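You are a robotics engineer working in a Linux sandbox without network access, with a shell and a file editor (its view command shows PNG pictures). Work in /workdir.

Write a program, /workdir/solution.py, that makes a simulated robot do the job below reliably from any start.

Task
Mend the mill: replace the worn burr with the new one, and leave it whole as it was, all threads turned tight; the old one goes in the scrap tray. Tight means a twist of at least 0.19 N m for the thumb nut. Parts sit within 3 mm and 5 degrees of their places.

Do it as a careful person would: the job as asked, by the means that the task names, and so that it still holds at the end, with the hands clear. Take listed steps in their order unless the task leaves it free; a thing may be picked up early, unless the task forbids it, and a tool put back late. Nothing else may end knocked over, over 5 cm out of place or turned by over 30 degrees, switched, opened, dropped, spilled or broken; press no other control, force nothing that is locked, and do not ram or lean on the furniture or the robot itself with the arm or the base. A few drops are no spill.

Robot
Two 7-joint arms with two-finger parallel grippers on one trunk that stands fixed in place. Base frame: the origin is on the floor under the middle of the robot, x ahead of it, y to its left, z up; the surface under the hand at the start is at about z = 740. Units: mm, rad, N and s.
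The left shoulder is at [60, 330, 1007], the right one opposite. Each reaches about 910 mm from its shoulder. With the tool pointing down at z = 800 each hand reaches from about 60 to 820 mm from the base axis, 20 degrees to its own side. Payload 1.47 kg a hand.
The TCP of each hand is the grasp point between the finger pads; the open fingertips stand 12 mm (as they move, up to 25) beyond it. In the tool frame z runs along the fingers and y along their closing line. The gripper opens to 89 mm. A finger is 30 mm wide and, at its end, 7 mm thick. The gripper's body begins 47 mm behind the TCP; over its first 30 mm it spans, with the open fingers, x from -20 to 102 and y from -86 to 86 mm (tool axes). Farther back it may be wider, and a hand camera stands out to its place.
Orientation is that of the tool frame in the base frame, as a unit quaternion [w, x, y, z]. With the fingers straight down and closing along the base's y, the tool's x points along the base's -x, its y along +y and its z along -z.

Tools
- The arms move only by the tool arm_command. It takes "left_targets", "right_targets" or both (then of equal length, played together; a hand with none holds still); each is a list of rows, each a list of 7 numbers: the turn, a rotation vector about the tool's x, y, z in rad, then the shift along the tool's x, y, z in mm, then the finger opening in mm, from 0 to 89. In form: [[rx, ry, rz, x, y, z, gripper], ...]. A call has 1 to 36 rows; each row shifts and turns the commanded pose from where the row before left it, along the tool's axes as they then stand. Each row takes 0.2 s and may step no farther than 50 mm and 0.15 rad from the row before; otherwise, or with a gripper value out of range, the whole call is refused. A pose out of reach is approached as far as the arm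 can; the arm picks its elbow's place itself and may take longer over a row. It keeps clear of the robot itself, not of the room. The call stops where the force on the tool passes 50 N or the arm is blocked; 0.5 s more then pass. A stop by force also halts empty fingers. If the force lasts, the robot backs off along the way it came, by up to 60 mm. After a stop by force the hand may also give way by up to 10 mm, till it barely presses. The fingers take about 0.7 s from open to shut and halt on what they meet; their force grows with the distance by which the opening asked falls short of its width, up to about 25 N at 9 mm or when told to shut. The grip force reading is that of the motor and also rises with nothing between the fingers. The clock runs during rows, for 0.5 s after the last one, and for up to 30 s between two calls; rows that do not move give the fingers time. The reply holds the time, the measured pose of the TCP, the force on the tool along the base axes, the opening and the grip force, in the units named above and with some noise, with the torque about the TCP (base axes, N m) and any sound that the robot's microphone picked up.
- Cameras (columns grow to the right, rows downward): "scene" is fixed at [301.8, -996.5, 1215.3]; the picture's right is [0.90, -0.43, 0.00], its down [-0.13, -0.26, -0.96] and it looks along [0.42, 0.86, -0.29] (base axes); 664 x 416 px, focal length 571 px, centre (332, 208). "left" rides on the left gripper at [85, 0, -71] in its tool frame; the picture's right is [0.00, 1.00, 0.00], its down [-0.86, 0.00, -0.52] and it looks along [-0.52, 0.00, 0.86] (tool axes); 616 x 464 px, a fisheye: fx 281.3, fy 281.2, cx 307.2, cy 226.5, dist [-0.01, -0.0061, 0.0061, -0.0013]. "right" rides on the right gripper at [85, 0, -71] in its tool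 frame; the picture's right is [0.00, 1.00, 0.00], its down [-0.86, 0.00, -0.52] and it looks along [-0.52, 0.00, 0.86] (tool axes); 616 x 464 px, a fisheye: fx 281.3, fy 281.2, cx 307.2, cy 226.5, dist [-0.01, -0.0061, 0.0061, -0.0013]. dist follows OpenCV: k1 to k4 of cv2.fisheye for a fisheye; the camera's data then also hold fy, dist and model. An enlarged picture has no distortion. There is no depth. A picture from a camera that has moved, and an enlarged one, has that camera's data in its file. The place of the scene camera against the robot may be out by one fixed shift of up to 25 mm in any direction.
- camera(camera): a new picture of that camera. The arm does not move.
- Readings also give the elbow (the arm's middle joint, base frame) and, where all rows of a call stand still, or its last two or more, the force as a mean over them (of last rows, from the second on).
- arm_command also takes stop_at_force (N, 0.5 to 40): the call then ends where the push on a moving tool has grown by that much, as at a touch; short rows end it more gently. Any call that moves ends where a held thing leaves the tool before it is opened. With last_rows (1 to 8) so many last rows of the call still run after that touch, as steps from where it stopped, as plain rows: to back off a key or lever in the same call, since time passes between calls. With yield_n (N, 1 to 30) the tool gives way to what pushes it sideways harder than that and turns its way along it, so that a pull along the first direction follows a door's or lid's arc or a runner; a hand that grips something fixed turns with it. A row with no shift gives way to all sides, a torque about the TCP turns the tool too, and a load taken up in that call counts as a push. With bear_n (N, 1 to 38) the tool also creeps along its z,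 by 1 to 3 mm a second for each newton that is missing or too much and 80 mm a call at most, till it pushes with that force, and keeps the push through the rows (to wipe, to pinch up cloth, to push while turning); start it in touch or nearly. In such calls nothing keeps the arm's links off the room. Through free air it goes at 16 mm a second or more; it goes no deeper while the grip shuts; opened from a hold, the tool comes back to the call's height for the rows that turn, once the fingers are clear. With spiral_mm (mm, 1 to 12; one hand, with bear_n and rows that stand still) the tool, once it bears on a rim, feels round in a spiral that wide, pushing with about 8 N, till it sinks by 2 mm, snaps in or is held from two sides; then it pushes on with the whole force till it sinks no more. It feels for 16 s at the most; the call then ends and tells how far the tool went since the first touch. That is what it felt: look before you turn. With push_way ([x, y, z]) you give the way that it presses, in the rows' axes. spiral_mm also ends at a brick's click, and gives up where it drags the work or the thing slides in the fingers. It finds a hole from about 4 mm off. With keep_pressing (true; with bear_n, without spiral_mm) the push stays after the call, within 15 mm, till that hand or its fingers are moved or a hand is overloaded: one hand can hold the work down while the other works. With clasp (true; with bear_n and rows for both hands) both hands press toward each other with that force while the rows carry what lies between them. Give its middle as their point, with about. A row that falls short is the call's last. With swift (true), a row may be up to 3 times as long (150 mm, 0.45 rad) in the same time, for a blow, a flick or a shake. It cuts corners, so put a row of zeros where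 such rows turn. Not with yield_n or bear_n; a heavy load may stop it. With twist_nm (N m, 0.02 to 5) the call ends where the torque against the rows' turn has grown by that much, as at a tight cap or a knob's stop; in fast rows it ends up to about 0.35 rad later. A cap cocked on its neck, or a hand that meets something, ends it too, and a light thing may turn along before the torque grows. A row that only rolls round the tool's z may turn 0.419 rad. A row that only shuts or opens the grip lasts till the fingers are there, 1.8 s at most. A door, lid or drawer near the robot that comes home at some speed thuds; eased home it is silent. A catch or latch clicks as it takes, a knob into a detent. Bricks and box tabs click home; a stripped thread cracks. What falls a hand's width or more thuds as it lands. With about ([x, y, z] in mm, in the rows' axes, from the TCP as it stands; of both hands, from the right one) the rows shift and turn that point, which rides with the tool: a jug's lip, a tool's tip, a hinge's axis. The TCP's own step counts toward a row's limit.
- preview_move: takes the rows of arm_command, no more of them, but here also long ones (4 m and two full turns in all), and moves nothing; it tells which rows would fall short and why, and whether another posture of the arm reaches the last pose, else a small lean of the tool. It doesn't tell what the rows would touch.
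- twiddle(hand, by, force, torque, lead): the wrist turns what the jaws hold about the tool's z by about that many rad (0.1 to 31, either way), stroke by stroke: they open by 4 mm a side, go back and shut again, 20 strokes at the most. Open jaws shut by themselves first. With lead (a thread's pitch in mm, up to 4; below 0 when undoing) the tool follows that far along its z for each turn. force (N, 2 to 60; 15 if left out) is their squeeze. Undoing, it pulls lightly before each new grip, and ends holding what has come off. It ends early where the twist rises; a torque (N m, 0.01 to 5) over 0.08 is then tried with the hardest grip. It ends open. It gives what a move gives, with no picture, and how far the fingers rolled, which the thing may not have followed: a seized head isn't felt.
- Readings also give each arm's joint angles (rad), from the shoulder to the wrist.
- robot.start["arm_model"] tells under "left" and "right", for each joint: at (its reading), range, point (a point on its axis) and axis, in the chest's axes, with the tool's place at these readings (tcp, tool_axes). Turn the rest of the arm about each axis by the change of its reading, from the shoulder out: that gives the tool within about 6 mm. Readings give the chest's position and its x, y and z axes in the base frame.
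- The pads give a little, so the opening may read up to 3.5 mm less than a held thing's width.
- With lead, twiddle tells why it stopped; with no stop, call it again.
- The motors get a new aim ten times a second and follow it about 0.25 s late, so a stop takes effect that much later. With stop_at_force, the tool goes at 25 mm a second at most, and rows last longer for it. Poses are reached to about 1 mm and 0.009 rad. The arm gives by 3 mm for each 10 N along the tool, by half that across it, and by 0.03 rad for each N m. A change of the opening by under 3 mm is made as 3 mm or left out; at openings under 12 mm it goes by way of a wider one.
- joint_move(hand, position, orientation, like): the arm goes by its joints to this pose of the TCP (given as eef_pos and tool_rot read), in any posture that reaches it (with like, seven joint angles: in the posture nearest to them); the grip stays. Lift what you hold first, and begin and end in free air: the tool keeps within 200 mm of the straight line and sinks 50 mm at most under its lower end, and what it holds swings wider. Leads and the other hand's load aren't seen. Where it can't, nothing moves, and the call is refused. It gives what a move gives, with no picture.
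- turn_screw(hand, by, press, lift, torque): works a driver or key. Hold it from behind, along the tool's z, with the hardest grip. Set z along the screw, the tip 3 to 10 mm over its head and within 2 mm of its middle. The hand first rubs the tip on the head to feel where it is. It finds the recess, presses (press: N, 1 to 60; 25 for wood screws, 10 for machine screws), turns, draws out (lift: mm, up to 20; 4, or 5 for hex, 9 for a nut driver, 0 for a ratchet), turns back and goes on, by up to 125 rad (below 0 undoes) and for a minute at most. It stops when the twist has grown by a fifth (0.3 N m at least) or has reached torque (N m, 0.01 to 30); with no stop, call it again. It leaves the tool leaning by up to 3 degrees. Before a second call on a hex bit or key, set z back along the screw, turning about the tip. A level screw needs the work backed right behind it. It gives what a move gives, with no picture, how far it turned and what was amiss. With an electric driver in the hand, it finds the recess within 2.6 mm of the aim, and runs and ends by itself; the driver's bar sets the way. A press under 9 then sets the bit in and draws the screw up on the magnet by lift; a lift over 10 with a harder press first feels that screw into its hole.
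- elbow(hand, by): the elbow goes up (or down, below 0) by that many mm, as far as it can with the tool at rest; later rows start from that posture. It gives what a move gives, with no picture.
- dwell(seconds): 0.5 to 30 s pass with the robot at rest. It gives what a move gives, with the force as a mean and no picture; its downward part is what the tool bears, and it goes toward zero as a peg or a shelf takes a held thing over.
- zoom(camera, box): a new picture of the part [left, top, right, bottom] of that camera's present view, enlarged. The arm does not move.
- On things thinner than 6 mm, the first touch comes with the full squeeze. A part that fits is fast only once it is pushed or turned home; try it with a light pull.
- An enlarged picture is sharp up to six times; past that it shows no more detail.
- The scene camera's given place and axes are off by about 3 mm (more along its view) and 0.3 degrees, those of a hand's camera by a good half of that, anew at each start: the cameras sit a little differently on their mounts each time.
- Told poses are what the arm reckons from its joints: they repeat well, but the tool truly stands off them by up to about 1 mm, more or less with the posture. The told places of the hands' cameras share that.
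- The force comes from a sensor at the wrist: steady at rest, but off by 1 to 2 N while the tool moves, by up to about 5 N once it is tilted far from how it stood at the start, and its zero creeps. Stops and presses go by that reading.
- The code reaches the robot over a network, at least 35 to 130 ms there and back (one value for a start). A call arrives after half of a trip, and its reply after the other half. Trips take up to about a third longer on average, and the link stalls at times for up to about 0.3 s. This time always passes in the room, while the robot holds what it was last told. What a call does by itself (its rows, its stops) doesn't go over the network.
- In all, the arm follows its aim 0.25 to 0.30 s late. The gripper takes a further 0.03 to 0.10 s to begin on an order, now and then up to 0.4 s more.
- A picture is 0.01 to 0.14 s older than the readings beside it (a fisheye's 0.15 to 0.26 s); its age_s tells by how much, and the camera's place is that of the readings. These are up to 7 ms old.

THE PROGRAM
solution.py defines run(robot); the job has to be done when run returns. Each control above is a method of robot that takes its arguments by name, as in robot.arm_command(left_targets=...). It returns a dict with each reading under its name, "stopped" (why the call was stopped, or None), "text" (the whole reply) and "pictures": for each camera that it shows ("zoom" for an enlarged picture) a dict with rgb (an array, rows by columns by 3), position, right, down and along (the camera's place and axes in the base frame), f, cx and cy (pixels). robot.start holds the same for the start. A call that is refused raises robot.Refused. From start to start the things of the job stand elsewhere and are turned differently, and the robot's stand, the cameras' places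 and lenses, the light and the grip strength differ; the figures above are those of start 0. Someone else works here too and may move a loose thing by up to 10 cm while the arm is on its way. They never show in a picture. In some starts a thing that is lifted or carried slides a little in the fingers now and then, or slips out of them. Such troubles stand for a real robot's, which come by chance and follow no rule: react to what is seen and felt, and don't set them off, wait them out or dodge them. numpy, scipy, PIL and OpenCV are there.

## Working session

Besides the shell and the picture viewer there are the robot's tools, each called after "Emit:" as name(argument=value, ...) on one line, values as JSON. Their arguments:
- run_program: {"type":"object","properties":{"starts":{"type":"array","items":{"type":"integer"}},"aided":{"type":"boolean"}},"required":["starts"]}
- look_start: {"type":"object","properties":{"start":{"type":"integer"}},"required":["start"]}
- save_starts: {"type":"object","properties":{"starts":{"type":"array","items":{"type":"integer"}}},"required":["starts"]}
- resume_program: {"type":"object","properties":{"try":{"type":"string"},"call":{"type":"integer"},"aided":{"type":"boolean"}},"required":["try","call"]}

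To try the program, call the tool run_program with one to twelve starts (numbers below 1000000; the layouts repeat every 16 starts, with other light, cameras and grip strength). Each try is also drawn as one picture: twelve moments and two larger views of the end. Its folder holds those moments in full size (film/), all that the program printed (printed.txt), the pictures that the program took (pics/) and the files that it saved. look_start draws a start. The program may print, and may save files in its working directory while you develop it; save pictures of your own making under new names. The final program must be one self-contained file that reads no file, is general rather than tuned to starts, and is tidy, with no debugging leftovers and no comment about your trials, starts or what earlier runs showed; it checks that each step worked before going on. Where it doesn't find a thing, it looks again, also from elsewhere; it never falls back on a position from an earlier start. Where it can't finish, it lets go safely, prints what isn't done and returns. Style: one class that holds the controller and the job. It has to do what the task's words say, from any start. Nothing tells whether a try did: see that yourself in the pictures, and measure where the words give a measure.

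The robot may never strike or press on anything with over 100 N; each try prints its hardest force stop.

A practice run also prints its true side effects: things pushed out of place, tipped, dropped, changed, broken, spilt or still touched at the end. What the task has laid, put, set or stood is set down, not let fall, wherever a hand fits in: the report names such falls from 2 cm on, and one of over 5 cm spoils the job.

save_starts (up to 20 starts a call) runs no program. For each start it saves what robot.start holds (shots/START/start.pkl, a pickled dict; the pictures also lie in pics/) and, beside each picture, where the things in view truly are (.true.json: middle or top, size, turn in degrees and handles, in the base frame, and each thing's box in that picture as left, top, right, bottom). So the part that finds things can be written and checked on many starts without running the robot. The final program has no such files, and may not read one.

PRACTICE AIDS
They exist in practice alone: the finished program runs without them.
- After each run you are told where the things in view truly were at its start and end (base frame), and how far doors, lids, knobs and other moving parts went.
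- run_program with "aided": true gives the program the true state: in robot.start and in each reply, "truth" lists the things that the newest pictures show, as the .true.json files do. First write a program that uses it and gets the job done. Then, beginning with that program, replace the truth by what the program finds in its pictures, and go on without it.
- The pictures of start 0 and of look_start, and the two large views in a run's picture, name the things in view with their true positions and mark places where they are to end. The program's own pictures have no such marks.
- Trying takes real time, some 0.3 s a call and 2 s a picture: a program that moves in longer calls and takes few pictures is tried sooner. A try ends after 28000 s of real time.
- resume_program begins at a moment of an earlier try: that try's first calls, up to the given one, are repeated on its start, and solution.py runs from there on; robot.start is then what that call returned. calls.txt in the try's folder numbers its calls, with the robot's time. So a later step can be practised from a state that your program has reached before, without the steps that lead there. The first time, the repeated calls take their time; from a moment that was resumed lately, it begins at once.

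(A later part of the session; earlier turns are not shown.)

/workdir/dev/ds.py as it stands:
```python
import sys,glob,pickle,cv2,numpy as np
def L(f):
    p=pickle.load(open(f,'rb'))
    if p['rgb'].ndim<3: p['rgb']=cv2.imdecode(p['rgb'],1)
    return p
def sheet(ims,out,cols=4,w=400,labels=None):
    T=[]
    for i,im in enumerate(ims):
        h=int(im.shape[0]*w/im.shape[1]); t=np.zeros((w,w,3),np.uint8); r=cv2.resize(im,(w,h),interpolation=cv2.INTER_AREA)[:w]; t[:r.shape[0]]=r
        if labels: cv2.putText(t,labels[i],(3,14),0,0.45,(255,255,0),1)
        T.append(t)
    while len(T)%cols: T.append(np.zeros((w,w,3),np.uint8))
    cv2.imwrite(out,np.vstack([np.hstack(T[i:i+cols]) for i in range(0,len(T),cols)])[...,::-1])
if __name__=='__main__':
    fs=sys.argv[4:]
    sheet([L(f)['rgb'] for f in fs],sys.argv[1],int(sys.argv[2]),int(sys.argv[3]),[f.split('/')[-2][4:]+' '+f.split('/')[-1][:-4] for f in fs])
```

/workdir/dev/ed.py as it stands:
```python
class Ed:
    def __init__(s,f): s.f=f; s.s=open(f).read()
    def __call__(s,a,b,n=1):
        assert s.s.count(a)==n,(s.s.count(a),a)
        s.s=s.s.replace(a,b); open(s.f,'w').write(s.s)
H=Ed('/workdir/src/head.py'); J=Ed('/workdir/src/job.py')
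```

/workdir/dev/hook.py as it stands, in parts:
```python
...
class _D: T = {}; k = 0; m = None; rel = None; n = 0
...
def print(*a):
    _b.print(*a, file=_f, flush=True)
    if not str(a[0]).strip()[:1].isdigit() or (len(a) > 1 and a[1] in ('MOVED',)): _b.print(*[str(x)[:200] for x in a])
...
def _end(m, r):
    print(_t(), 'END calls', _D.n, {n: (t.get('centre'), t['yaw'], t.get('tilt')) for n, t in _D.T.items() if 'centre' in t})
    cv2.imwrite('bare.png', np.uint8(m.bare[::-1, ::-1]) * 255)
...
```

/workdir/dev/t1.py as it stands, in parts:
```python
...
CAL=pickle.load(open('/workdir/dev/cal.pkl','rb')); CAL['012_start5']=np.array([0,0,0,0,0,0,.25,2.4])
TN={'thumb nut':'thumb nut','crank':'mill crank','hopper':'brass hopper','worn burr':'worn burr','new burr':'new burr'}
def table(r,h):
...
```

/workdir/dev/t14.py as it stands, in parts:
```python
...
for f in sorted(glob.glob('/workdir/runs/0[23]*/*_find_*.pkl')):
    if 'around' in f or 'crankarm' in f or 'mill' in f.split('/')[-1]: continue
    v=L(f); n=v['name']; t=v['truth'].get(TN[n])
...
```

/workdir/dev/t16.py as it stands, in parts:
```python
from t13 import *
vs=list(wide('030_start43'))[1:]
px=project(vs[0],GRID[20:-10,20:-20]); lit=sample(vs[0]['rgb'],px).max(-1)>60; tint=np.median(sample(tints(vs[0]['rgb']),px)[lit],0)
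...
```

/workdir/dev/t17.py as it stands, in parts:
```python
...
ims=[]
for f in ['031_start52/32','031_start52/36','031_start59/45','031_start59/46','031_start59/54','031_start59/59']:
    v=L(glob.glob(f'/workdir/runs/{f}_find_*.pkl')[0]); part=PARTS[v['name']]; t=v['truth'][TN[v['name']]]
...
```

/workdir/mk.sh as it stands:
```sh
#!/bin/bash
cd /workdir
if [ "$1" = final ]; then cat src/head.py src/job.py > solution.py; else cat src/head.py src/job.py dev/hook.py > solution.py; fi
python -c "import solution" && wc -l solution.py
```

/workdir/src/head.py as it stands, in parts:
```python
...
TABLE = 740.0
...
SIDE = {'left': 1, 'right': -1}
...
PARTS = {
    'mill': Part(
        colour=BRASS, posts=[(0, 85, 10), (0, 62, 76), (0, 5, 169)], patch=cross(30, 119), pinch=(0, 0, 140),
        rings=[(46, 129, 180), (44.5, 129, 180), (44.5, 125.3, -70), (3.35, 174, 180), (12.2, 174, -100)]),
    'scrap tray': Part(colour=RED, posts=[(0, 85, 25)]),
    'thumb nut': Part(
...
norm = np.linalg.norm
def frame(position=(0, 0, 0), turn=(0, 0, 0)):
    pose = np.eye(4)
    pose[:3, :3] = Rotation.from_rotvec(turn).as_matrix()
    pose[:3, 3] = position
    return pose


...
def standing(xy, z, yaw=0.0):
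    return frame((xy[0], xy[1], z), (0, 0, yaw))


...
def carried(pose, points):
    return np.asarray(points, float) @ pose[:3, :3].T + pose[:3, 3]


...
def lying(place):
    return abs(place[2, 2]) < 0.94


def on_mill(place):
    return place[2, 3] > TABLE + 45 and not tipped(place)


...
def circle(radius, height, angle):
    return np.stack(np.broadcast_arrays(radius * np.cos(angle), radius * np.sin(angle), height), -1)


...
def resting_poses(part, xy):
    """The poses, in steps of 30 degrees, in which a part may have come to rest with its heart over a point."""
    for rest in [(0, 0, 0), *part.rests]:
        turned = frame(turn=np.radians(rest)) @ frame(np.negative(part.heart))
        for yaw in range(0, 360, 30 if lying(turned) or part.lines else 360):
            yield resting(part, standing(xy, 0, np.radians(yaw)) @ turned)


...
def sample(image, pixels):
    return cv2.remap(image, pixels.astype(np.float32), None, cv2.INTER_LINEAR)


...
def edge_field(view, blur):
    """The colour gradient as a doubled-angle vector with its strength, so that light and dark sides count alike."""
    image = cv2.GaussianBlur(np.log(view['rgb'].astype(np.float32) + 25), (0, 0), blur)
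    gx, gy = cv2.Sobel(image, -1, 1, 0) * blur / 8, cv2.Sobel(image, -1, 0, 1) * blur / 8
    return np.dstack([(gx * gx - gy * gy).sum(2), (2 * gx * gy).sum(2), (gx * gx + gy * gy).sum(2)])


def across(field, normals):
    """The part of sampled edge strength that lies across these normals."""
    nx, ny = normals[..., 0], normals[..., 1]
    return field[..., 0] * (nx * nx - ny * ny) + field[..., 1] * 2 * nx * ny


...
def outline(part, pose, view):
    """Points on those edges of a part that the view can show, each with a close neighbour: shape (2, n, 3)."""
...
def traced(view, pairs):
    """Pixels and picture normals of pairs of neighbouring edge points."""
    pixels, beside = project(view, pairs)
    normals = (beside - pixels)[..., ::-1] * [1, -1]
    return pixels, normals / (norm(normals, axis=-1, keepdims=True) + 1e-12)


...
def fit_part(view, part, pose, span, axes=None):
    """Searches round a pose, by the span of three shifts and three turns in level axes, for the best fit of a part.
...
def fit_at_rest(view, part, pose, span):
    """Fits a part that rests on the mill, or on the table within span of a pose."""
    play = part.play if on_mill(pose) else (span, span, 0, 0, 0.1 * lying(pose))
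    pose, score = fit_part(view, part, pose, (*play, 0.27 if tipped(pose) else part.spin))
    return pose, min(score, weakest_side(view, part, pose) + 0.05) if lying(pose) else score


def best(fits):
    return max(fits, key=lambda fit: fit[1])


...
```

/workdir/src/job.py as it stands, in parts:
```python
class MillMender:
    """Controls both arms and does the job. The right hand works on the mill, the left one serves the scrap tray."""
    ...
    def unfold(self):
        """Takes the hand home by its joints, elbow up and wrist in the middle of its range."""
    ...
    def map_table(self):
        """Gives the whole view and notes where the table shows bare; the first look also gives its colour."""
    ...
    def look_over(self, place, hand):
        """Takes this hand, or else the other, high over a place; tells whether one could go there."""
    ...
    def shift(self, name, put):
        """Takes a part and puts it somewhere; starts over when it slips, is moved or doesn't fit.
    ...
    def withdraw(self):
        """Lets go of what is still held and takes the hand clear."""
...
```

View /workdir/pics/s1.png

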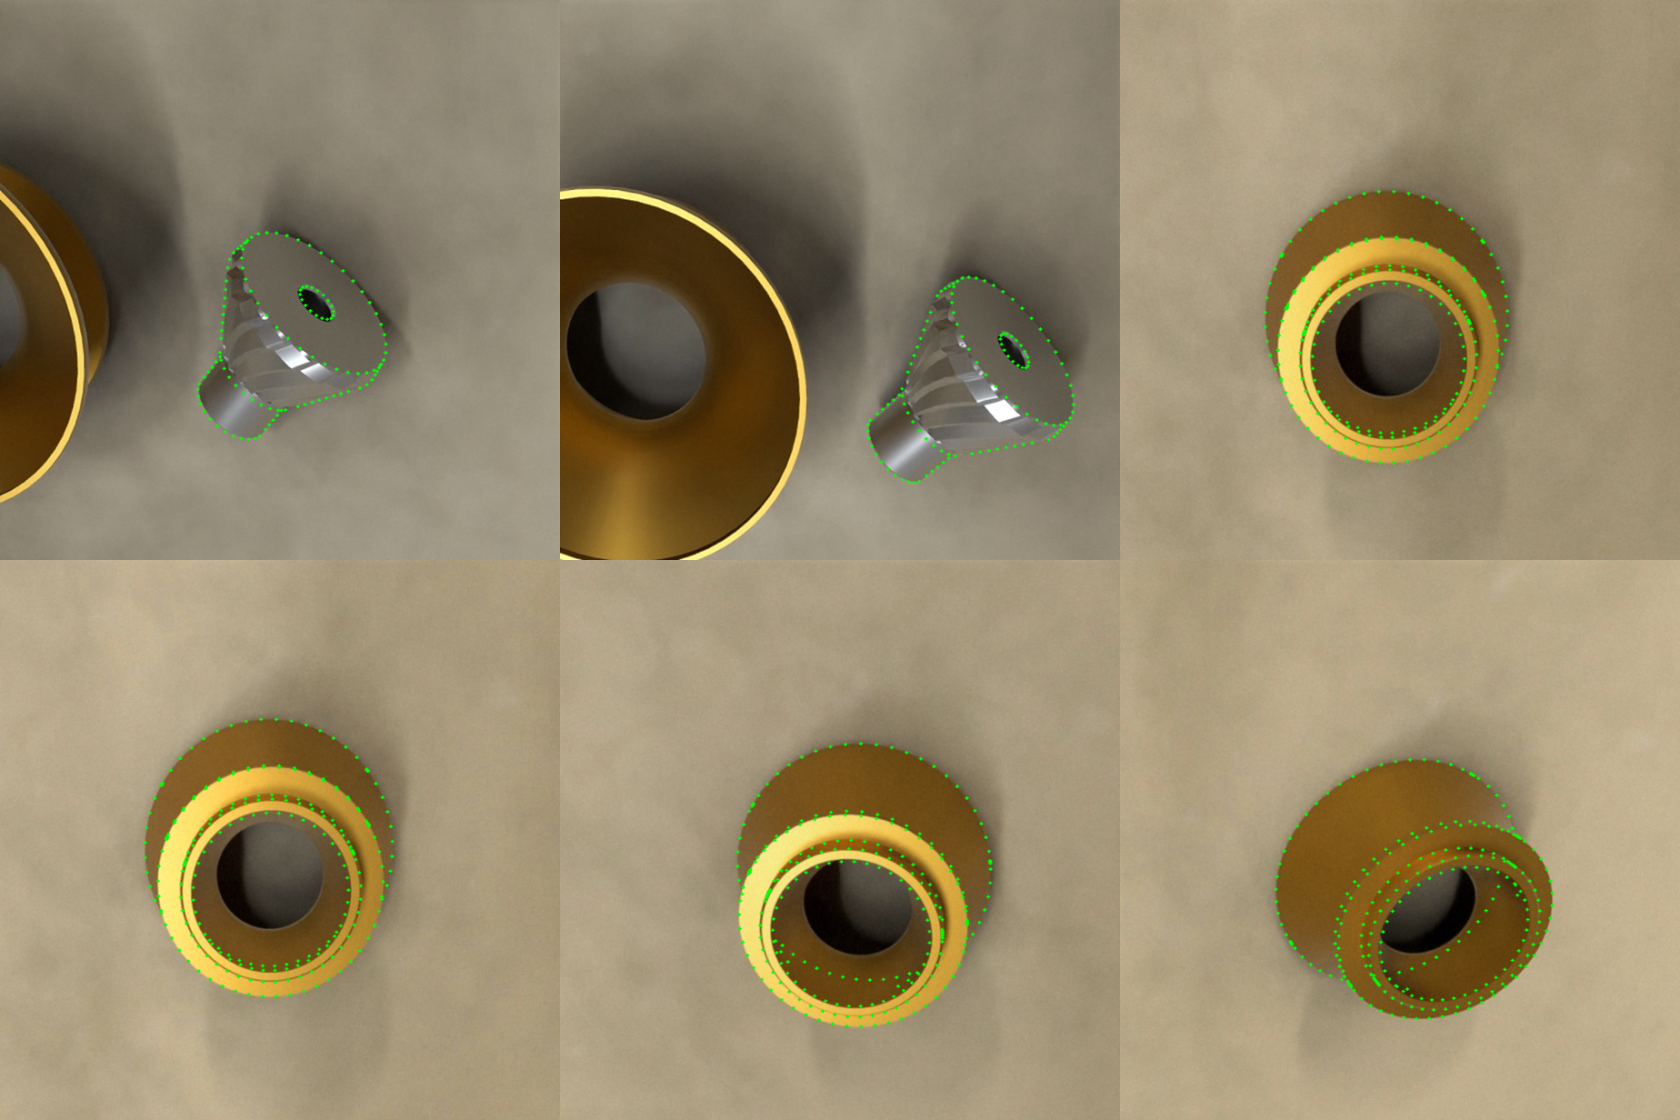

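```bash
cd /workdir/dev && cat > t18.py <<'E'
from t1 import *
def weak(view,part,pose,floor,b=0.3):
    pixels,normals=traced(view,carried(pose,outline(part,pose,view)))
    f=sample(edge_field(view,max(0.9,b*view['f']/norm((pose-view['pose'])[:3,3]))),pixels[None])
    s=across(f,normals)/(f[...,2]+floor**2); w=(normals@circle(1,0,np.radians(np.arange(0,180,15)))[:,:2].T)**2
    return (s@w/w.sum(0)).min()
R={}
fs=[f for r in ('030_start43','031_start52','024_start25','029_*','031_start51','031_start57','031_start59') for f in sorted(glob.glob(f'/workdir/runs/{r}/*_find_*.pkl')) if 'around' not in f and 'crankarm' not in f and 'mill' not in f.split('/')[-1]]
for f in fs[::1]:
    v=L(f); n=v['name']; t=v['truth'].get(TN[n]); part=PARTS[n]; p=v['found']
    if not t or on_mill(p): continue
    c=lambda p:carried(p,{'crank': (43, 0, 19), 'thumb nut': (0, 0, 8.5), 'hopper': (0, 0, 30)}.get(n, (0, 0, 23)))
    redo=n=='new burr' and t['tilt']>60 and norm(c(p)-t['centre'])<40
    if redo:
        p=best([fit_at_rest(v,part,o,30) for o in resting_poses(part,t['centre'])])[0]
    if not lying(p) or (not redo and v['score']<0.36): continue
    p,s=fit_part(v,part,p,(3,3,0,0,0.1,0.27))
    R.setdefault((n,bool(norm(c(p)-t['centre'])<8)),[]).append((s,*[weak(v,part,p,fl) for fl in (0.025,0.015,0.01,0.006)]))
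for k in sorted(R):
    a=np.array(R[k]); print(k,len(a),'\n  min',a.min(0),'med',np.median(a,0),'p90',np.percentile(a,90,0),'max',a.max(0))
print(np.array(R[('new burr',True)]))
E
time python t18.py
```

```text
('crank', True) 2 
  min [0.75 0.64 0.67 0.68 0.69] med [0.78 0.65 0.7  0.72 0.73] p90 [0.8  0.66 0.72 0.74 0.76] max [0.8  0.66 0.72 0.75 0.76]
('hopper', False) 3 
  min [ 0.32 -0.07 -0.12 -0.15 -0.18] med [0.4  0.12 0.14 0.14 0.15] p90 [0.44 0.3  0.34 0.37 0.39] max [0.45 0.35 0.39 0.42 0.45]
('new burr', False) 233 
  min [ 0.17 -0.16 -0.22 -0.25 -0.29] med [0.35 0.06 0.07 0.07 0.07] p90 [0.5  0.21 0.22 0.22 0.23] max [0.65 0.38 0.39 0.39 0.41]
('new burr', True) 7 
  min [0.47 0.42 0.46 0.47 0.48] med [0.52 0.47 0.53 0.56 0.59] p90 [0.6  0.53 0.61 0.65 0.69] max [0.65 0.54 0.61 0.65 0.69]
('thumb nut', False) 8 
  min [0.3  0.24 0.25 0.25 0.25] med [0.48 0.38 0.39 0.4  0.4 ] p90 [0.51 0.39 0.41 0.42 0.43] max [0.52 0.4  0.42 0.43 0.43]
('thumb nut', True) 10 
  min [0.62 0.59 0.6  0.6  0.61] med [0.73 0.66 0.67 0.68 0.68] p90 [0.83 0.8  0.81 0.82 0.82] max [0.89 0.88 0.89 0.89 0.89]
[[0.52 0.47 0.53 0.56 0.59]
 [0.57 0.52 0.61 0.65 0.68]
 [0.56 0.49 0.56 0.59 0.62]
 [0.49 0.45 0.5  0.52 0.54]
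 [0.47 0.42 0.46 0.47 0.48]
 [0.49 0.47 0.5  0.51 0.51]
 [0.65 0.54 0.61 0.65 0.69]]
real	1m59.990s
user	1m53.705s
sys	0m8.292s
```

```bash
cd /workdir/dev && cat > e.py <<'E'
from ed import *
J("0.44 if lying(pose)","0.4 if lying(pose)")
E
PYTHONPATH=. python e.py; cat > res.py <<'E'

# ---- dev: resume ----
def run(robot):
    robot.start.setdefault('pictures', {})
    for h in SIDE: robot.start['pictures'][h] = robot.camera(camera=h)['pictures'][h]
    m = MillMender(robot); _D.m = m
    m.lens['right'] = frame(CAL[:3], np.array(CAL[3:6]) / 1000)
    m.at = {n: standing(v[:2], v[2], np.radians(v[3])) for n, v in AT.items()}
    for m.hand in SIDE:
        m.unfold(); m.map_table()
    m.look_over(standing((600, -50), TABLE), 'right'); m.map_table()
    for n, put in STEPS: m.shift(n, getattr(m, put))
    m.withdraw(); _end(m, None)
E
cd ..; grep CAL runs/031_start59/log.txt; grep -E "find (thumb nut|crank|new burr) " runs/031_start59/log.txt | cut -c1-110 | tail -12 | awk '{print $4,$5,$11,$12,$13,$14,$15}'; awk '$2>=444 && $2<=450' runs/031_start59/calls.txt | head
```

```text
  42.2 CAL [-0.1 -0.7 -1.4] [ 3.4 -0.5  5.2] mill 678.43 -108.87 yaw -90.3
crank arm [ 678.4 -108.9 883. ]
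new burr [ 629. -238. 740.] tilt
thumb nut [ 678.5 -109.3 897.9] tilt
thumb nut [549.9 -1.1 740. ] tilt
crank span 678. -108.4 882.9] tilt 3
crank span -98.4 740. ] tilt 0
new burr [ 628.4 -238.1 740. ]
new burr [ 629. -238.2 740. ]
new burr [ 678.7 -108.8 805. ]
294 446.1 s arm_command
295 447.1 s arm_command
296 447.2 s preview_move
```

```bash
cd /workdir && (cat src/head.py src/job.py dev/hook.py; cat <<'E'
CAL = [-0.1, -0.7, -1.4, 3.4, -0.5, 5.2]
AT = {'mill': (678.43, -108.87, 740, -90.3), 'new burr': (678.43, -108.87, 805, 0), 'thumb nut': (550, -1, 740, -90), 'crank': (500, -99, 740, -90),
      'hopper': (690, -160, 740, -170), 'scrap tray': (603, 367, 744, 0), 'worn burr': (603, 367, 744, 0)}
STEPS = [('hopper', 'fit'), ('crank', 'fit'), ('thumb nut', 'fit')]
E
cat dev/res.py) > solution.py; python -c "import solution"
```

```text
(no output)
```

Emit:
resume_program(try="031_start59", call=295, aided=true)

```text
start 59: the program ran to its end; ended at 782 s after 180 calls; force stops 0; side effects: none; picture: runs/034_start59/film.png
truly, at the start (base frame, mm): new burr middle [630.0, -239.0, 763.0], turned -140.0 degrees; brass hopper middle [680.0, -110.0, 839.0], turned -90.0 degrees; mill crank middle [680.0, -153.0, 902.0], turned -90.0 degrees; thumb nut middle [680.0, -110.0, 905.0], turned -90.0 degrees; worn burr middle [680.0, -110.0, 828.0], turned -90.0 degrees; scrap top [603.0, 367.0, 744.0], turned -120.0 degrees
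truly, at the end (base frame, mm): new burr middle [680.0, -110.0, 828.0], turned -120.0 degrees; brass hopper middle [679.0, -110.0, 839.0], turned -130.0 degrees; mill crank middle [680.0, -153.0, 902.0], turned -91.0 degrees; thumb nut middle [680.0, -110.0, 905.0], turned -36.0 degrees; worn burr middle [600.0, 359.0, 767.0], turned -90.0 degrees; scrap top [603.0, 367.0, 744.0], turned -120.0 degrees; scrap tray middle [603.0, 367.0, 752.0], turned -120.0 degrees
 511.1 MOVED brass hopper [524.0, -381.0, 790.0] -> [ 524. -378.  780.] 31.0 79
Trying again: the hopper does not stand upright yet.
 597.4 MOVED mill crank [503.0, -143.0, 759.0] -> [ 447. -180.  759.] -107.0 0
Trying again: the crank is not where it was.
```

```bash
cd /workdir; grep -E "hopper" runs/034_start59/log.txt | grep -v -E "find_around|END" | cut -c1-190 | head -24; ./mk.sh
```

```text
 467.3    03 find hopper span 3 score 0.93 at [ 612. -549.  800.] tilt 180 d [0.  0.1 0. ] [ 0.  -0.   2.5] alt 0:0.29 80:0.26 180:0.93
 467.3    could_lie hopper [ 612. -549.] False 0
 467.3 PLAN hopper right heading -170 lean -20 twist 0.55 rel 160
 480.8    04 find hopper span 3 score 0.80 at [ 611.8 -548.6  800. ] tilt 180 d [-0.1 -0.1  0. ] [-0.  -0.   6.2] alt 0:0.21 80:0.26 180:0.81
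 480.8    could_lie hopper [ 611.8 -548.6] False 0
 480.8 PLAN hopper right heading -170 lean -20 twist 0.55 rel 160
 496.1 TOOK hopper r p [ 612.5 -549.1  809.5] ln -20 tw 0.55 F [-0.4  0.5 -3.1] T 0.01 o 71.2 q [-0.2  0.9 -0.2  1.2 -0.   1.4 -0.5]
 503.9 SLID hopper [ 7.9  0.8 23.2] [ 7.1 -0.4 27.4] tilt 102 [524.0, -384.0, 826.0] r p [ 524.7 -356.5  832.6] ln 62 tw -1.55 F [ 0.3  0.9 -3.4] T -0.09 o 71.2 q [ 1.2  0.8 -0.9  2.  -0.5  
 506.4    05 inspect_hold hopper span 8 score 0.73 at [ 524.1 -352.7  816.3] tilt 103 d [1.7 0.2 2.3] [-1.7 -4.2  0.9] cerr [-0.9  1.  -0.2] tilt 102
 510.1 LOWER hopper [ 525. -350.  740.] left 1.7 stop r p [ 525.9 -353.7  796.3] ln 62 tw -1.59 F [ 0.3  1.  -3.3] T -0.1 o 71.2 q [ 1.1  0.9 -0.8  2.  -0.4  1.1  2.3]  cerr [  1.  31. -20.]
 511.1 MOVED brass hopper [524.0, -381.0, 790.0] -> [ 524. -378.  780.] 31.0 79
 514.6    06 find hopper span 3 score 0.71 at [ 524.5 -347.7  775. ] tilt 79 d [-0.3  0.1 -0.1] [ 0.2 -0.2 -0. ] cerr [-1.6  0.9  0.5] tilt 79 alt 0:0.05 80:0.71 180:0.13
Trying again: the hopper does not stand upright yet.
 532.3    08 find hopper span 3 score 0.73 at [ 524.5 -348.3  774.9] tilt 79 d [-0.  0.  0.] [ 0.1 -0.1 -0. ] cerr [-1.6  0.3  0.5] tilt 79 alt 0:0.18 80:0.73 180:0.15
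 542.5 PLAN hopper right heading 27 lean -41 twist -2.51 rel -0
 552.9    09 find hopper span 3 score 0.79 at [ 524.6 -348.3  775.1] tilt 80 d [-0.  -0.1  0.1] [-0.1 -0.  -0. ] cerr [-1.6  0.3  0.5] tilt 79 alt 0:0.13 80:0.81 180:0.12
 552.9 PLAN hopper right heading 27 lean -41 twist -2.51 rel -0
 566.4 TOOK hopper r p [ 495.6 -398.6  837. ] ln -41 tw -2.50 F [ 0.1  0.7 -2.5] T -0.02 o 7.2 q [-0.3  0.2 -0.2  2.4  1.2  1.   1.5]
 574.9 SLID hopper [  0.5 -15.8  52.2] [  0.2 -14.9  52.2] tilt 1 [680.0, -110.0, 961.0] r p [ 687.3 -153.4  992.8] ln -0 tw -0.11 F [-0.3  1.2 -3.1] T 0.01 o 7.2 q [-0.1  0.7  0.3  1.1  0.5
 577.0    10 inspect_hold hopper span 8 score 0.88 at [ 678.8 -108.2  921.6] tilt 1 d [ 0.4 -0.3 -1.3] [-0.1  0.8 -0. ] err [-1.2  0.8  0.6] yaw -131.0 tilt 1
 585.1 LOWER hopper [ 678.4 -108.9  809. ] left 0.4 stop r p [ 686.7 -153.3  870.8] ln -1 tw -0.11 F [ 0.8  0.9 -1.6] T 0.0 o 7.2 q [-0.1  0.8  0.3  1.3  0.5  1.2 -0.3]  err [-0.6  1.1  0. ]
 588.9    11 find hopper span 8 score 0.82 at [ 678.1 -108.6  809. ] tilt 0 d [ 0.4 -0.2  0. ] [0. 0. 0.] err [-0.9  1.4  0. ] yaw -130.0 tilt 0
1317 solution.py
```

Emit:
run_program(starts=[43,52,59,62,63,64,65,66,67,68,69,70], aided=true)

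```text
start 43: the program ran to its end; ended at 546 s after 336 calls; force stops 0; side effects: none; picture: runs/035_start43/film.png
truly, at the start (base frame, mm): new burr middle [630.0, -239.0, 763.0], turned -140.0 degrees; brass hopper middle [680.0, -110.0, 839.0], turned -90.0 degrees; mill crank middle [680.0, -153.0, 902.0], turned -90.0 degrees; thumb nut middle [680.0, -110.0, 905.0], turned -90.0 degrees; worn burr middle [680.0, -110.0, 828.0], turned -90.0 degrees; scrap top [603.0, 367.0, 744.0], turned -120.0 degrees
truly, at the end (base frame, mm): new burr middle [680.0, -111.0, 828.0], turned -127.0 degrees; brass hopper middle [681.0, -109.0, 839.0], turned -90.0 degrees; mill crank middle [679.0, -153.0, 902.0], turned -91.0 degrees; thumb nut middle [680.0, -110.0, 905.0], turned -24.0 degrees; worn burr middle [601.0, 364.0, 767.0], turned -90.0 degrees; scrap top [603.0, 367.0, 744.0], turned -120.0 degrees; scrap tray middle [603.0, 367.0, 752.0], turned -120.0 degrees
 124.0 MOVED thumb nut [680.0, -110.0, 911.0] -> [ 680. -108.  920.] 22.0 0
The mill is mended.

start 52: the program ran to its end; ended at 1067 s after 596 calls; force stops 0; side effects: none; picture: runs/035_start52/film.png
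truly, at the start (base frame, mm): new burr middle [667.0, -224.0, 763.0], turned 15.0 degrees; brass hopper middle [630.0, -10.0, 839.0], turned -90.0 degrees; mill crank middle [630.0, -53.0, 902.0], turned -90.0 degrees; thumb nut middle [630.0, -10.0, 905.0], turned -90.0 degrees; worn burr middle [630.0, -10.0, 828.0], turned -90.0 degrees; scrap top [562.0, 375.0, 744.0], turned -68.0 degrees
truly, at the end (base frame, mm): new burr middle [630.0, -11.0, 828.0], turned 17.0 degrees; brass hopper middle [629.0, -10.0, 839.0], turned -88.0 degrees; mill crank middle [630.0, -53.0, 902.0], turned -91.0 degrees; thumb nut middle [630.0, -10.0, 905.0], turned -63.0 degrees; worn burr middle [566.0, 369.0, 767.0], turned 8.0 degrees; scrap top [562.0, 375.0, 744.0], turned -68.0 degrees; scrap tray middle [562.0, 375.0, 752.0], turned -68.0 degrees; leaflet middle [873.0, -258.0, 873.0], turned -96.0 degrees
Trying again: the worn burr is not in the fingers.
 244.2 MOVED worn burr [509.0, 23.0, 758.0] -> [521.  28. 757.] -83.0 107
Trying again: the fingers touched something on their way to the worn burr.
Trying again: the fingers touched something on their way to the worn burr.
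Trying again: the fingers touched something on their way to the worn burr.
Trying again: the fingers touched something on their way to the worn burr.
Trying again: the worn burr is not in the fingers.
 458.8 MOVED worn burr [535.0, -37.0, 759.0] -> [545. -67. 757.] -11.0 107
Trying again: the fingers touched something on their way to the worn burr.
Trying again: the fingers touched something on their way to the worn burr.
Trying again: the worn burr has swung round in the fingers.
Trying again: the worn burr is not in the fingers.
Trying again: the worn burr is not in the fingers.
The mill is mended.

start 59: the program ran to its end; ended at 1755 s after 961 calls; force stops 0; side effects: none; picture: runs/035_start59/film.png
truly, at the start (base frame, mm): new burr middle [630.0, -239.0, 763.0], turned -140.0 degrees; brass hopper middle [680.0, -110.0, 839.0], turned -90.0 degrees; mill crank middle [680.0, -153.0, 902.0], turned -90.0 degrees; thumb nut middle [680.0, -110.0, 905.0], turned -90.0 degrees; worn burr middle [680.0, -110.0, 828.0], turned -90.0 degrees; scrap top [603.0, 367.0, 744.0], turned -120.0 degrees
truly, at the end (base frame, mm): new burr middle [643.0, -189.0, 757.0], turned -127.0 degrees; brass hopper middle [651.0, -378.0, 770.0], turned -89.0 degrees; mill crank middle [503.0, -143.0, 759.0], turned -90.0 degrees; thumb nut middle [552.0, -1.0, 748.0], turned -25.0 degrees; worn burr middle [601.0, 360.0, 767.0], turned -90.0 degrees; scrap top [603.0, 367.0, 744.0], turned -120.0 degrees; scrap tray middle [603.0, 367.0, 752.0], turned -120.0 degrees
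 317.4 MOVED new burr [630.0, -239.0, 763.0] -> [ 701. -241.  763.] -135.0 0
Trying again: the new burr is not in the fingers.
Trying again: the new burr is not in the fingers.
 358.3 MOVED new burr [647.0, -211.0, 762.0] -> [ 642. -191.  757.] -119.0 107
Trying again: the fingers touched something on their way to the new burr.
Trying again: the new burr is not where it was.
Trying again: the fingers touched something on their way to the new burr.
Trying again: the fingers touched something on their way to the new burr.
Trying again: the new burr is not in the fingers.
Trying again: the fingers touched something on their way to the new burr.
Trying again: the fingers touched something on their way to the new burr.
Trying again: the fingers touched something on their way to the new burr.
Trying again: the fingers touched something on their way to the new burr.
Trying again: the fingers touched something on their way to the new burr.
Trying again: the fingers touched something on their way to the new burr.
Trying again: the new burr is not where it was.
Trying again: the new burr is not where it was.
Stopped: the new burr could not be moved. Not done: fit the new burr, fit the hopper, fit the crank, fit the thumb nut.

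start 62: the program ran to its end; ended at 540 s after 323 calls; force stops 0; side effects: none; picture: runs/035_start62/film.png
truly, at the start (base frame, mm): new burr middle [641.0, -121.0, 763.0], turned 180.0 degrees; brass hopper middle [630.0, 40.0, 839.0], turned -90.0 degrees; mill crank middle [630.0, -3.0, 902.0], turned -90.0 degrees; thumb nut middle [630.0, 40.0, 905.0], turned -90.0 degrees; worn burr middle [630.0, 40.0, 828.0], turned -90.0 degrees; scrap top [485.0, 496.0, 744.0], turned -73.0 degrees
truly, at the end (base frame, mm): new burr middle [630.0, 40.0, 828.0], turned 179.0 degrees; brass hopper middle [629.0, 40.0, 839.0], turned -92.0 degrees; mill crank middle [630.0, -3.0, 902.0], turned -91.0 degrees; thumb nut middle [630.0, 40.0, 905.0], turned -71.0 degrees; worn burr middle [490.0, 485.0, 767.0], turned -90.0 degrees; scrap top [485.0, 496.0, 744.0], turned -73.0 degrees; scrap tray middle [485.0, 496.0, 752.0], turned -73.0 degrees
The mill is mended.

start 63: the program ran to its end; ended at 574 s after 351 calls; force stops 0; side effects: none; picture: runs/035_start63/film.png
truly, at the start (base frame, mm): new burr middle [615.0, -215.0, 763.0], turned -98.0 degrees; brass hopper middle [630.0, -10.0, 839.0], turned -90.0 degrees; mill crank middle [630.0, -53.0, 902.0], turned -90.0 degrees; thumb nut middle [630.0, -10.0, 905.0], turned -90.0 degrees; worn burr middle [630.0, -10.0, 828.0], turned -90.0 degrees; scrap top [441.0, 332.0, 744.0], turned -76.0 degrees; scrap tray middle [441.0, 332.0, 752.0], turned -76.0 degrees
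truly, at the end (base frame, mm): new burr middle [630.0, -10.0, 828.0], turned -95.0 degrees; brass hopper middle [630.0, -10.0, 839.0], turned -88.0 degrees; mill crank middle [630.0, -53.0, 902.0], turned -91.0 degrees; thumb nut middle [630.0, -10.0, 905.0], turned 89.0 degrees; worn burr middle [447.0, 328.0, 767.0], turned -90.0 degrees; scrap top [440.0, 338.0, 744.0], turned -76.0 degrees; scrap tray middle [440.0, 338.0, 752.0], turned -76.0 degrees
Trying again: the thumb nut is not in the fingers.
 129.5 MOVED thumb nut [449.0, 220.0, 754.0] -> [472. 188. 752.] 41.0 90
The mill is mended.

start 64: the program ran to its end; ended at 757 s after 425 calls; force stops 0; side effects: none; picture: runs/035_start64/film.png
truly, at the start (base frame, mm): new burr middle [655.0, -271.0, 763.0], turned -21.0 degrees; brass hopper middle [680.0, -110.0, 839.0], turned -90.0 degrees; mill crank middle [680.0, -153.0, 902.0], turned -90.0 degrees; thumb nut middle [680.0, -110.0, 905.0], turned -90.0 degrees; worn burr middle [680.0, -110.0, 828.0], turned -90.0 degrees; scrap top [583.0, 268.0, 744.0], turned -121.0 degrees; scrap tray middle [583.0, 268.0, 752.0], turned -121.0 degrees
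truly, at the end (base frame, mm): new burr middle [680.0, -111.0, 828.0], turned -18.0 degrees; brass hopper middle [679.0, -110.0, 839.0], turned -92.0 degrees; mill crank middle [680.0, -153.0, 902.0], turned -91.0 degrees; thumb nut middle [680.0, -110.0, 905.0], turned 67.0 degrees; worn burr middle [583.0, 267.0, 767.0], turned -90.0 degrees; scrap top [583.0, 268.0, 744.0], turned -121.0 degrees; scrap tray middle [583.0, 268.0, 752.0], turned -121.0 degrees
Trying again: the thumb nut is not in the fingers.
 128.1 MOVED thumb nut [585.0, 58.0, 756.0] -> [541.  97. 752.] 131.0 90
Trying again: the thumb nut is not in the fingers.
 242.0 MOVED thumb nut [448.0, -99.0, 754.0] -> [ 454. -106.  751.] 93.0 47
Trying again: the thumb nut does not stand upright yet.
The mill is mended.

start 65: the program ran to its end; ended at 554 s after 336 calls; force stops 0; side effects: none; picture: runs/035_start65/film.png
truly, at the start (base frame, mm): new burr middle [709.0, -311.0, 763.0], turned 55.0 degrees; brass hopper middle [630.0, -110.0, 839.0], turned -90.0 degrees; mill crank middle [630.0, -153.0, 902.0], turned -90.0 degrees; thumb nut middle [630.0, -110.0, 905.0], turned -90.0 degrees; worn burr middle [630.0, -110.0, 828.0], turned -90.0 degrees; scrap top [536.0, 254.0, 744.0], turned -85.0 degrees
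truly, at the end (base frame, mm): new burr middle [630.0, -110.0, 828.0], turned 120.0 degrees; brass hopper middle [631.0, -109.0, 839.0], turned -91.0 degrees; mill crank middle [630.0, -153.0, 902.0], turned -91.0 degrees; thumb nut middle [630.0, -110.0, 905.0], turned -43.0 degrees; worn burr middle [537.0, 252.0, 767.0], turned -90.0 degrees; scrap top [536.0, 254.0, 744.0], turned -85.0 degrees; scrap tray middle [536.0, 254.0, 752.0], turned -85.0 degrees
The mill is mended.

start 66: the program ran to its end; ended at 577 s after 345 calls; force stops 0; side effects: none; picture: runs/035_start66/film.png
truly, at the start (base frame, mm): new burr middle [736.0, -70.0, 763.0], turned -176.0 degrees; brass hopper middle [630.0, -10.0, 839.0], turned -90.0 degrees; mill crank middle [630.0, -53.0, 902.0], turned -90.0 degrees; thumb nut middle [630.0, -10.0, 905.0], turned -90.0 degrees; worn burr middle [630.0, -10.0, 828.0], turned -90.0 degrees; scrap top [476.0, 399.0, 744.0], turned -76.0 degrees
truly, at the end (base frame, mm): new burr middle [630.0, -10.0, 828.0], turned -176.0 degrees; brass hopper middle [631.0, -9.0, 839.0], turned -90.0 degrees; mill crank middle [629.0, -53.0, 902.0], turned -91.0 degrees; thumb nut middle [630.0, -10.0, 905.0], turned -68.0 degrees; worn burr middle [480.0, 392.0, 767.0], turned -90.0 degrees; scrap top [476.0, 399.0, 744.0], turned -76.0 degrees; scrap tray middle [476.0, 399.0, 752.0], turned -76.0 degrees
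 125.3 MOVED thumb nut [630.0, -10.0, 911.0] -> [629.  -9. 920.] -12.0 0
 386.4 MOVED mill crank [449.0, -43.0, 759.0] -> [392. -45. 759.] -106.0 0
 387.6 MOVED mill crank [392.0, -45.0, 759.0] -> [364. -45. 759.] -117.0 0
Trying again: the crank is not where it was.
The mill is mended.

start 67: the program ran to its end; ended at 575 s after 339 calls; force stops 0; side effects: none; picture: runs/035_start67/film.png
truly, at the start (base frame, mm): new burr middle [534.0, -170.0, 763.0], turned 54.0 degrees; brass hopper middle [630.0, -60.0, 839.0], turned -90.0 degrees; mill crank middle [630.0, -103.0, 902.0], turned -90.0 degrees; thumb nut middle [630.0, -60.0, 905.0], turned -90.0 degrees; worn burr middle [630.0, -60.0, 828.0], turned -90.0 degrees; scrap top [622.0, 381.0, 744.0], turned -87.0 degrees
truly, at the end (base frame, mm): new burr middle [630.0, -60.0, 828.0], turned 54.0 degrees; brass hopper middle [629.0, -60.0, 839.0], turned -88.0 degrees; mill crank middle [630.0, -103.0, 902.0], turned -91.0 degrees; thumb nut middle [630.0, -60.0, 905.0], turned -66.0 degrees; worn burr middle [619.0, 375.0, 767.0], turned -90.0 degrees; scrap top [622.0, 381.0, 744.0], turned -87.0 degrees; scrap tray middle [622.0, 381.0, 752.0], turned -87.0 degrees; leaflet middle [865.0, -378.0, 873.0], turned -97.0 degrees
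The mill is mended.

start 68: the program ran to its end; ended at 517 s after 327 calls; force stops 0; side effects: none; picture: runs/035_start68/film.png
truly, at the start (base frame, mm): new burr middle [667.0, -224.0, 763.0], turned 15.0 degrees; brass hopper middle [630.0, -10.0, 839.0], turned -90.0 degrees; mill crank middle [630.0, -53.0, 902.0], turned -90.0 degrees; thumb nut middle [630.0, -10.0, 905.0], turned -90.0 degrees; worn burr middle [630.0, -10.0, 828.0], turned -90.0 degrees; scrap top [562.0, 375.0, 744.0], turned -68.0 degrees; scrap tray middle [562.0, 375.0, 752.0], turned -68.0 degrees
truly, at the end (base frame, mm): new burr middle [630.0, -11.0, 828.0], turned 17.0 degrees; brass hopper middle [630.0, -10.0, 839.0], turned -90.0 degrees; mill crank middle [630.0, -53.0, 902.0], turned -91.0 degrees; thumb nut middle [630.0, -10.0, 905.0], turned -67.0 degrees; worn burr middle [562.0, 368.0, 767.0], turned -90.0 degrees; scrap top [562.0, 375.0, 744.0], turned -68.0 degrees; scrap tray middle [562.0, 375.0, 752.0], turned -68.0 degrees; leaflet middle [873.0, -258.0, 873.0], turned -96.0 degrees
The mill is mended.

start 69: the program ran to its end; ended at 585 s after 343 calls; force stops 0; side effects: none; picture: runs/035_start69/film.png
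truly, at the start (base frame, mm): new burr middle [749.0, -268.0, 763.0], turned 0.0 degrees; brass hopper middle [630.0, -60.0, 839.0], turned -90.0 degrees; mill crank middle [630.0, -103.0, 902.0], turned -90.0 degrees; thumb nut middle [630.0, -60.0, 905.0], turned -90.0 degrees; worn burr middle [630.0, -60.0, 828.0], turned -90.0 degrees; scrap top [596.0, 276.0, 744.0], turned -113.0 degrees
truly, at the end (base frame, mm): new burr middle [630.0, -60.0, 828.0], turned 0.0 degrees; brass hopper middle [631.0, -59.0, 839.0], turned -91.0 degrees; mill crank middle [630.0, -103.0, 902.0], turned -90.0 degrees; thumb nut middle [630.0, -60.0, 905.0], turned -63.0 degrees; worn burr middle [596.0, 277.0, 767.0], turned -90.0 degrees; scrap top [596.0, 276.0, 744.0], turned -113.0 degrees; scrap tray middle [596.0, 276.0, 752.0], turned -113.0 degrees
 382.7 MOVED mill crank [474.0, -167.0, 759.0] -> [ 425. -149.  759.] -101.0 0
Trying again: the crank is not where it was.
The mill is mended.

start 70: the program ran to its end; ended at 843 s after 484 calls; force stops 0; side effects: none; picture: runs/035_start70/film.png
truly, at the start (base frame, mm): new burr middle [443.0, -148.0, 763.0], turned -129.0 degrees; brass hopper middle [630.0, -60.0, 839.0], turned -90.0 degrees; mill crank middle [630.0, -103.0, 902.0], turned -90.0 degrees; thumb nut middle [630.0, -60.0, 905.0], turned -90.0 degrees; worn burr middle [630.0, -60.0, 828.0], turned -90.0 degrees; scrap top [628.0, 373.0, 744.0], turned -125.0 degrees
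truly, at the end (base frame, mm): new burr middle [630.0, -61.0, 828.0], turned -125.0 degrees; brass hopper middle [631.0, -60.0, 839.0], turned -112.0 degrees; mill crank middle [630.0, -103.0, 902.0], turned -90.0 degrees; thumb nut middle [630.0, -60.0, 905.0], turned -71.0 degrees; worn burr middle [625.0, 367.0, 767.0], turned -90.0 degrees; scrap top [628.0, 373.0, 744.0], turned -125.0 degrees; scrap tray middle [628.0, 373.0, 752.0], turned -125.0 degrees; leaflet middle [827.0, -311.0, 873.0], turned -84.0 degrees
Trying again: something is in the way under the hopper.
Setting down: the hopper is not in the fingers.
 394.4 MOVED new burr [443.0, -148.0, 763.0] -> [ 472. -190.  763.] -129.0 0
 395.5 MOVED new burr [472.0, -190.0, 763.0] -> [ 493. -221.  763.] -132.0 0
Trying again: the new burr is not where it was.
Trying again: the crank is not in the fingers.
Trying again: the crank is not in the fingers.
Trying again: the crank is not in the fingers.
The mill is mended.
```

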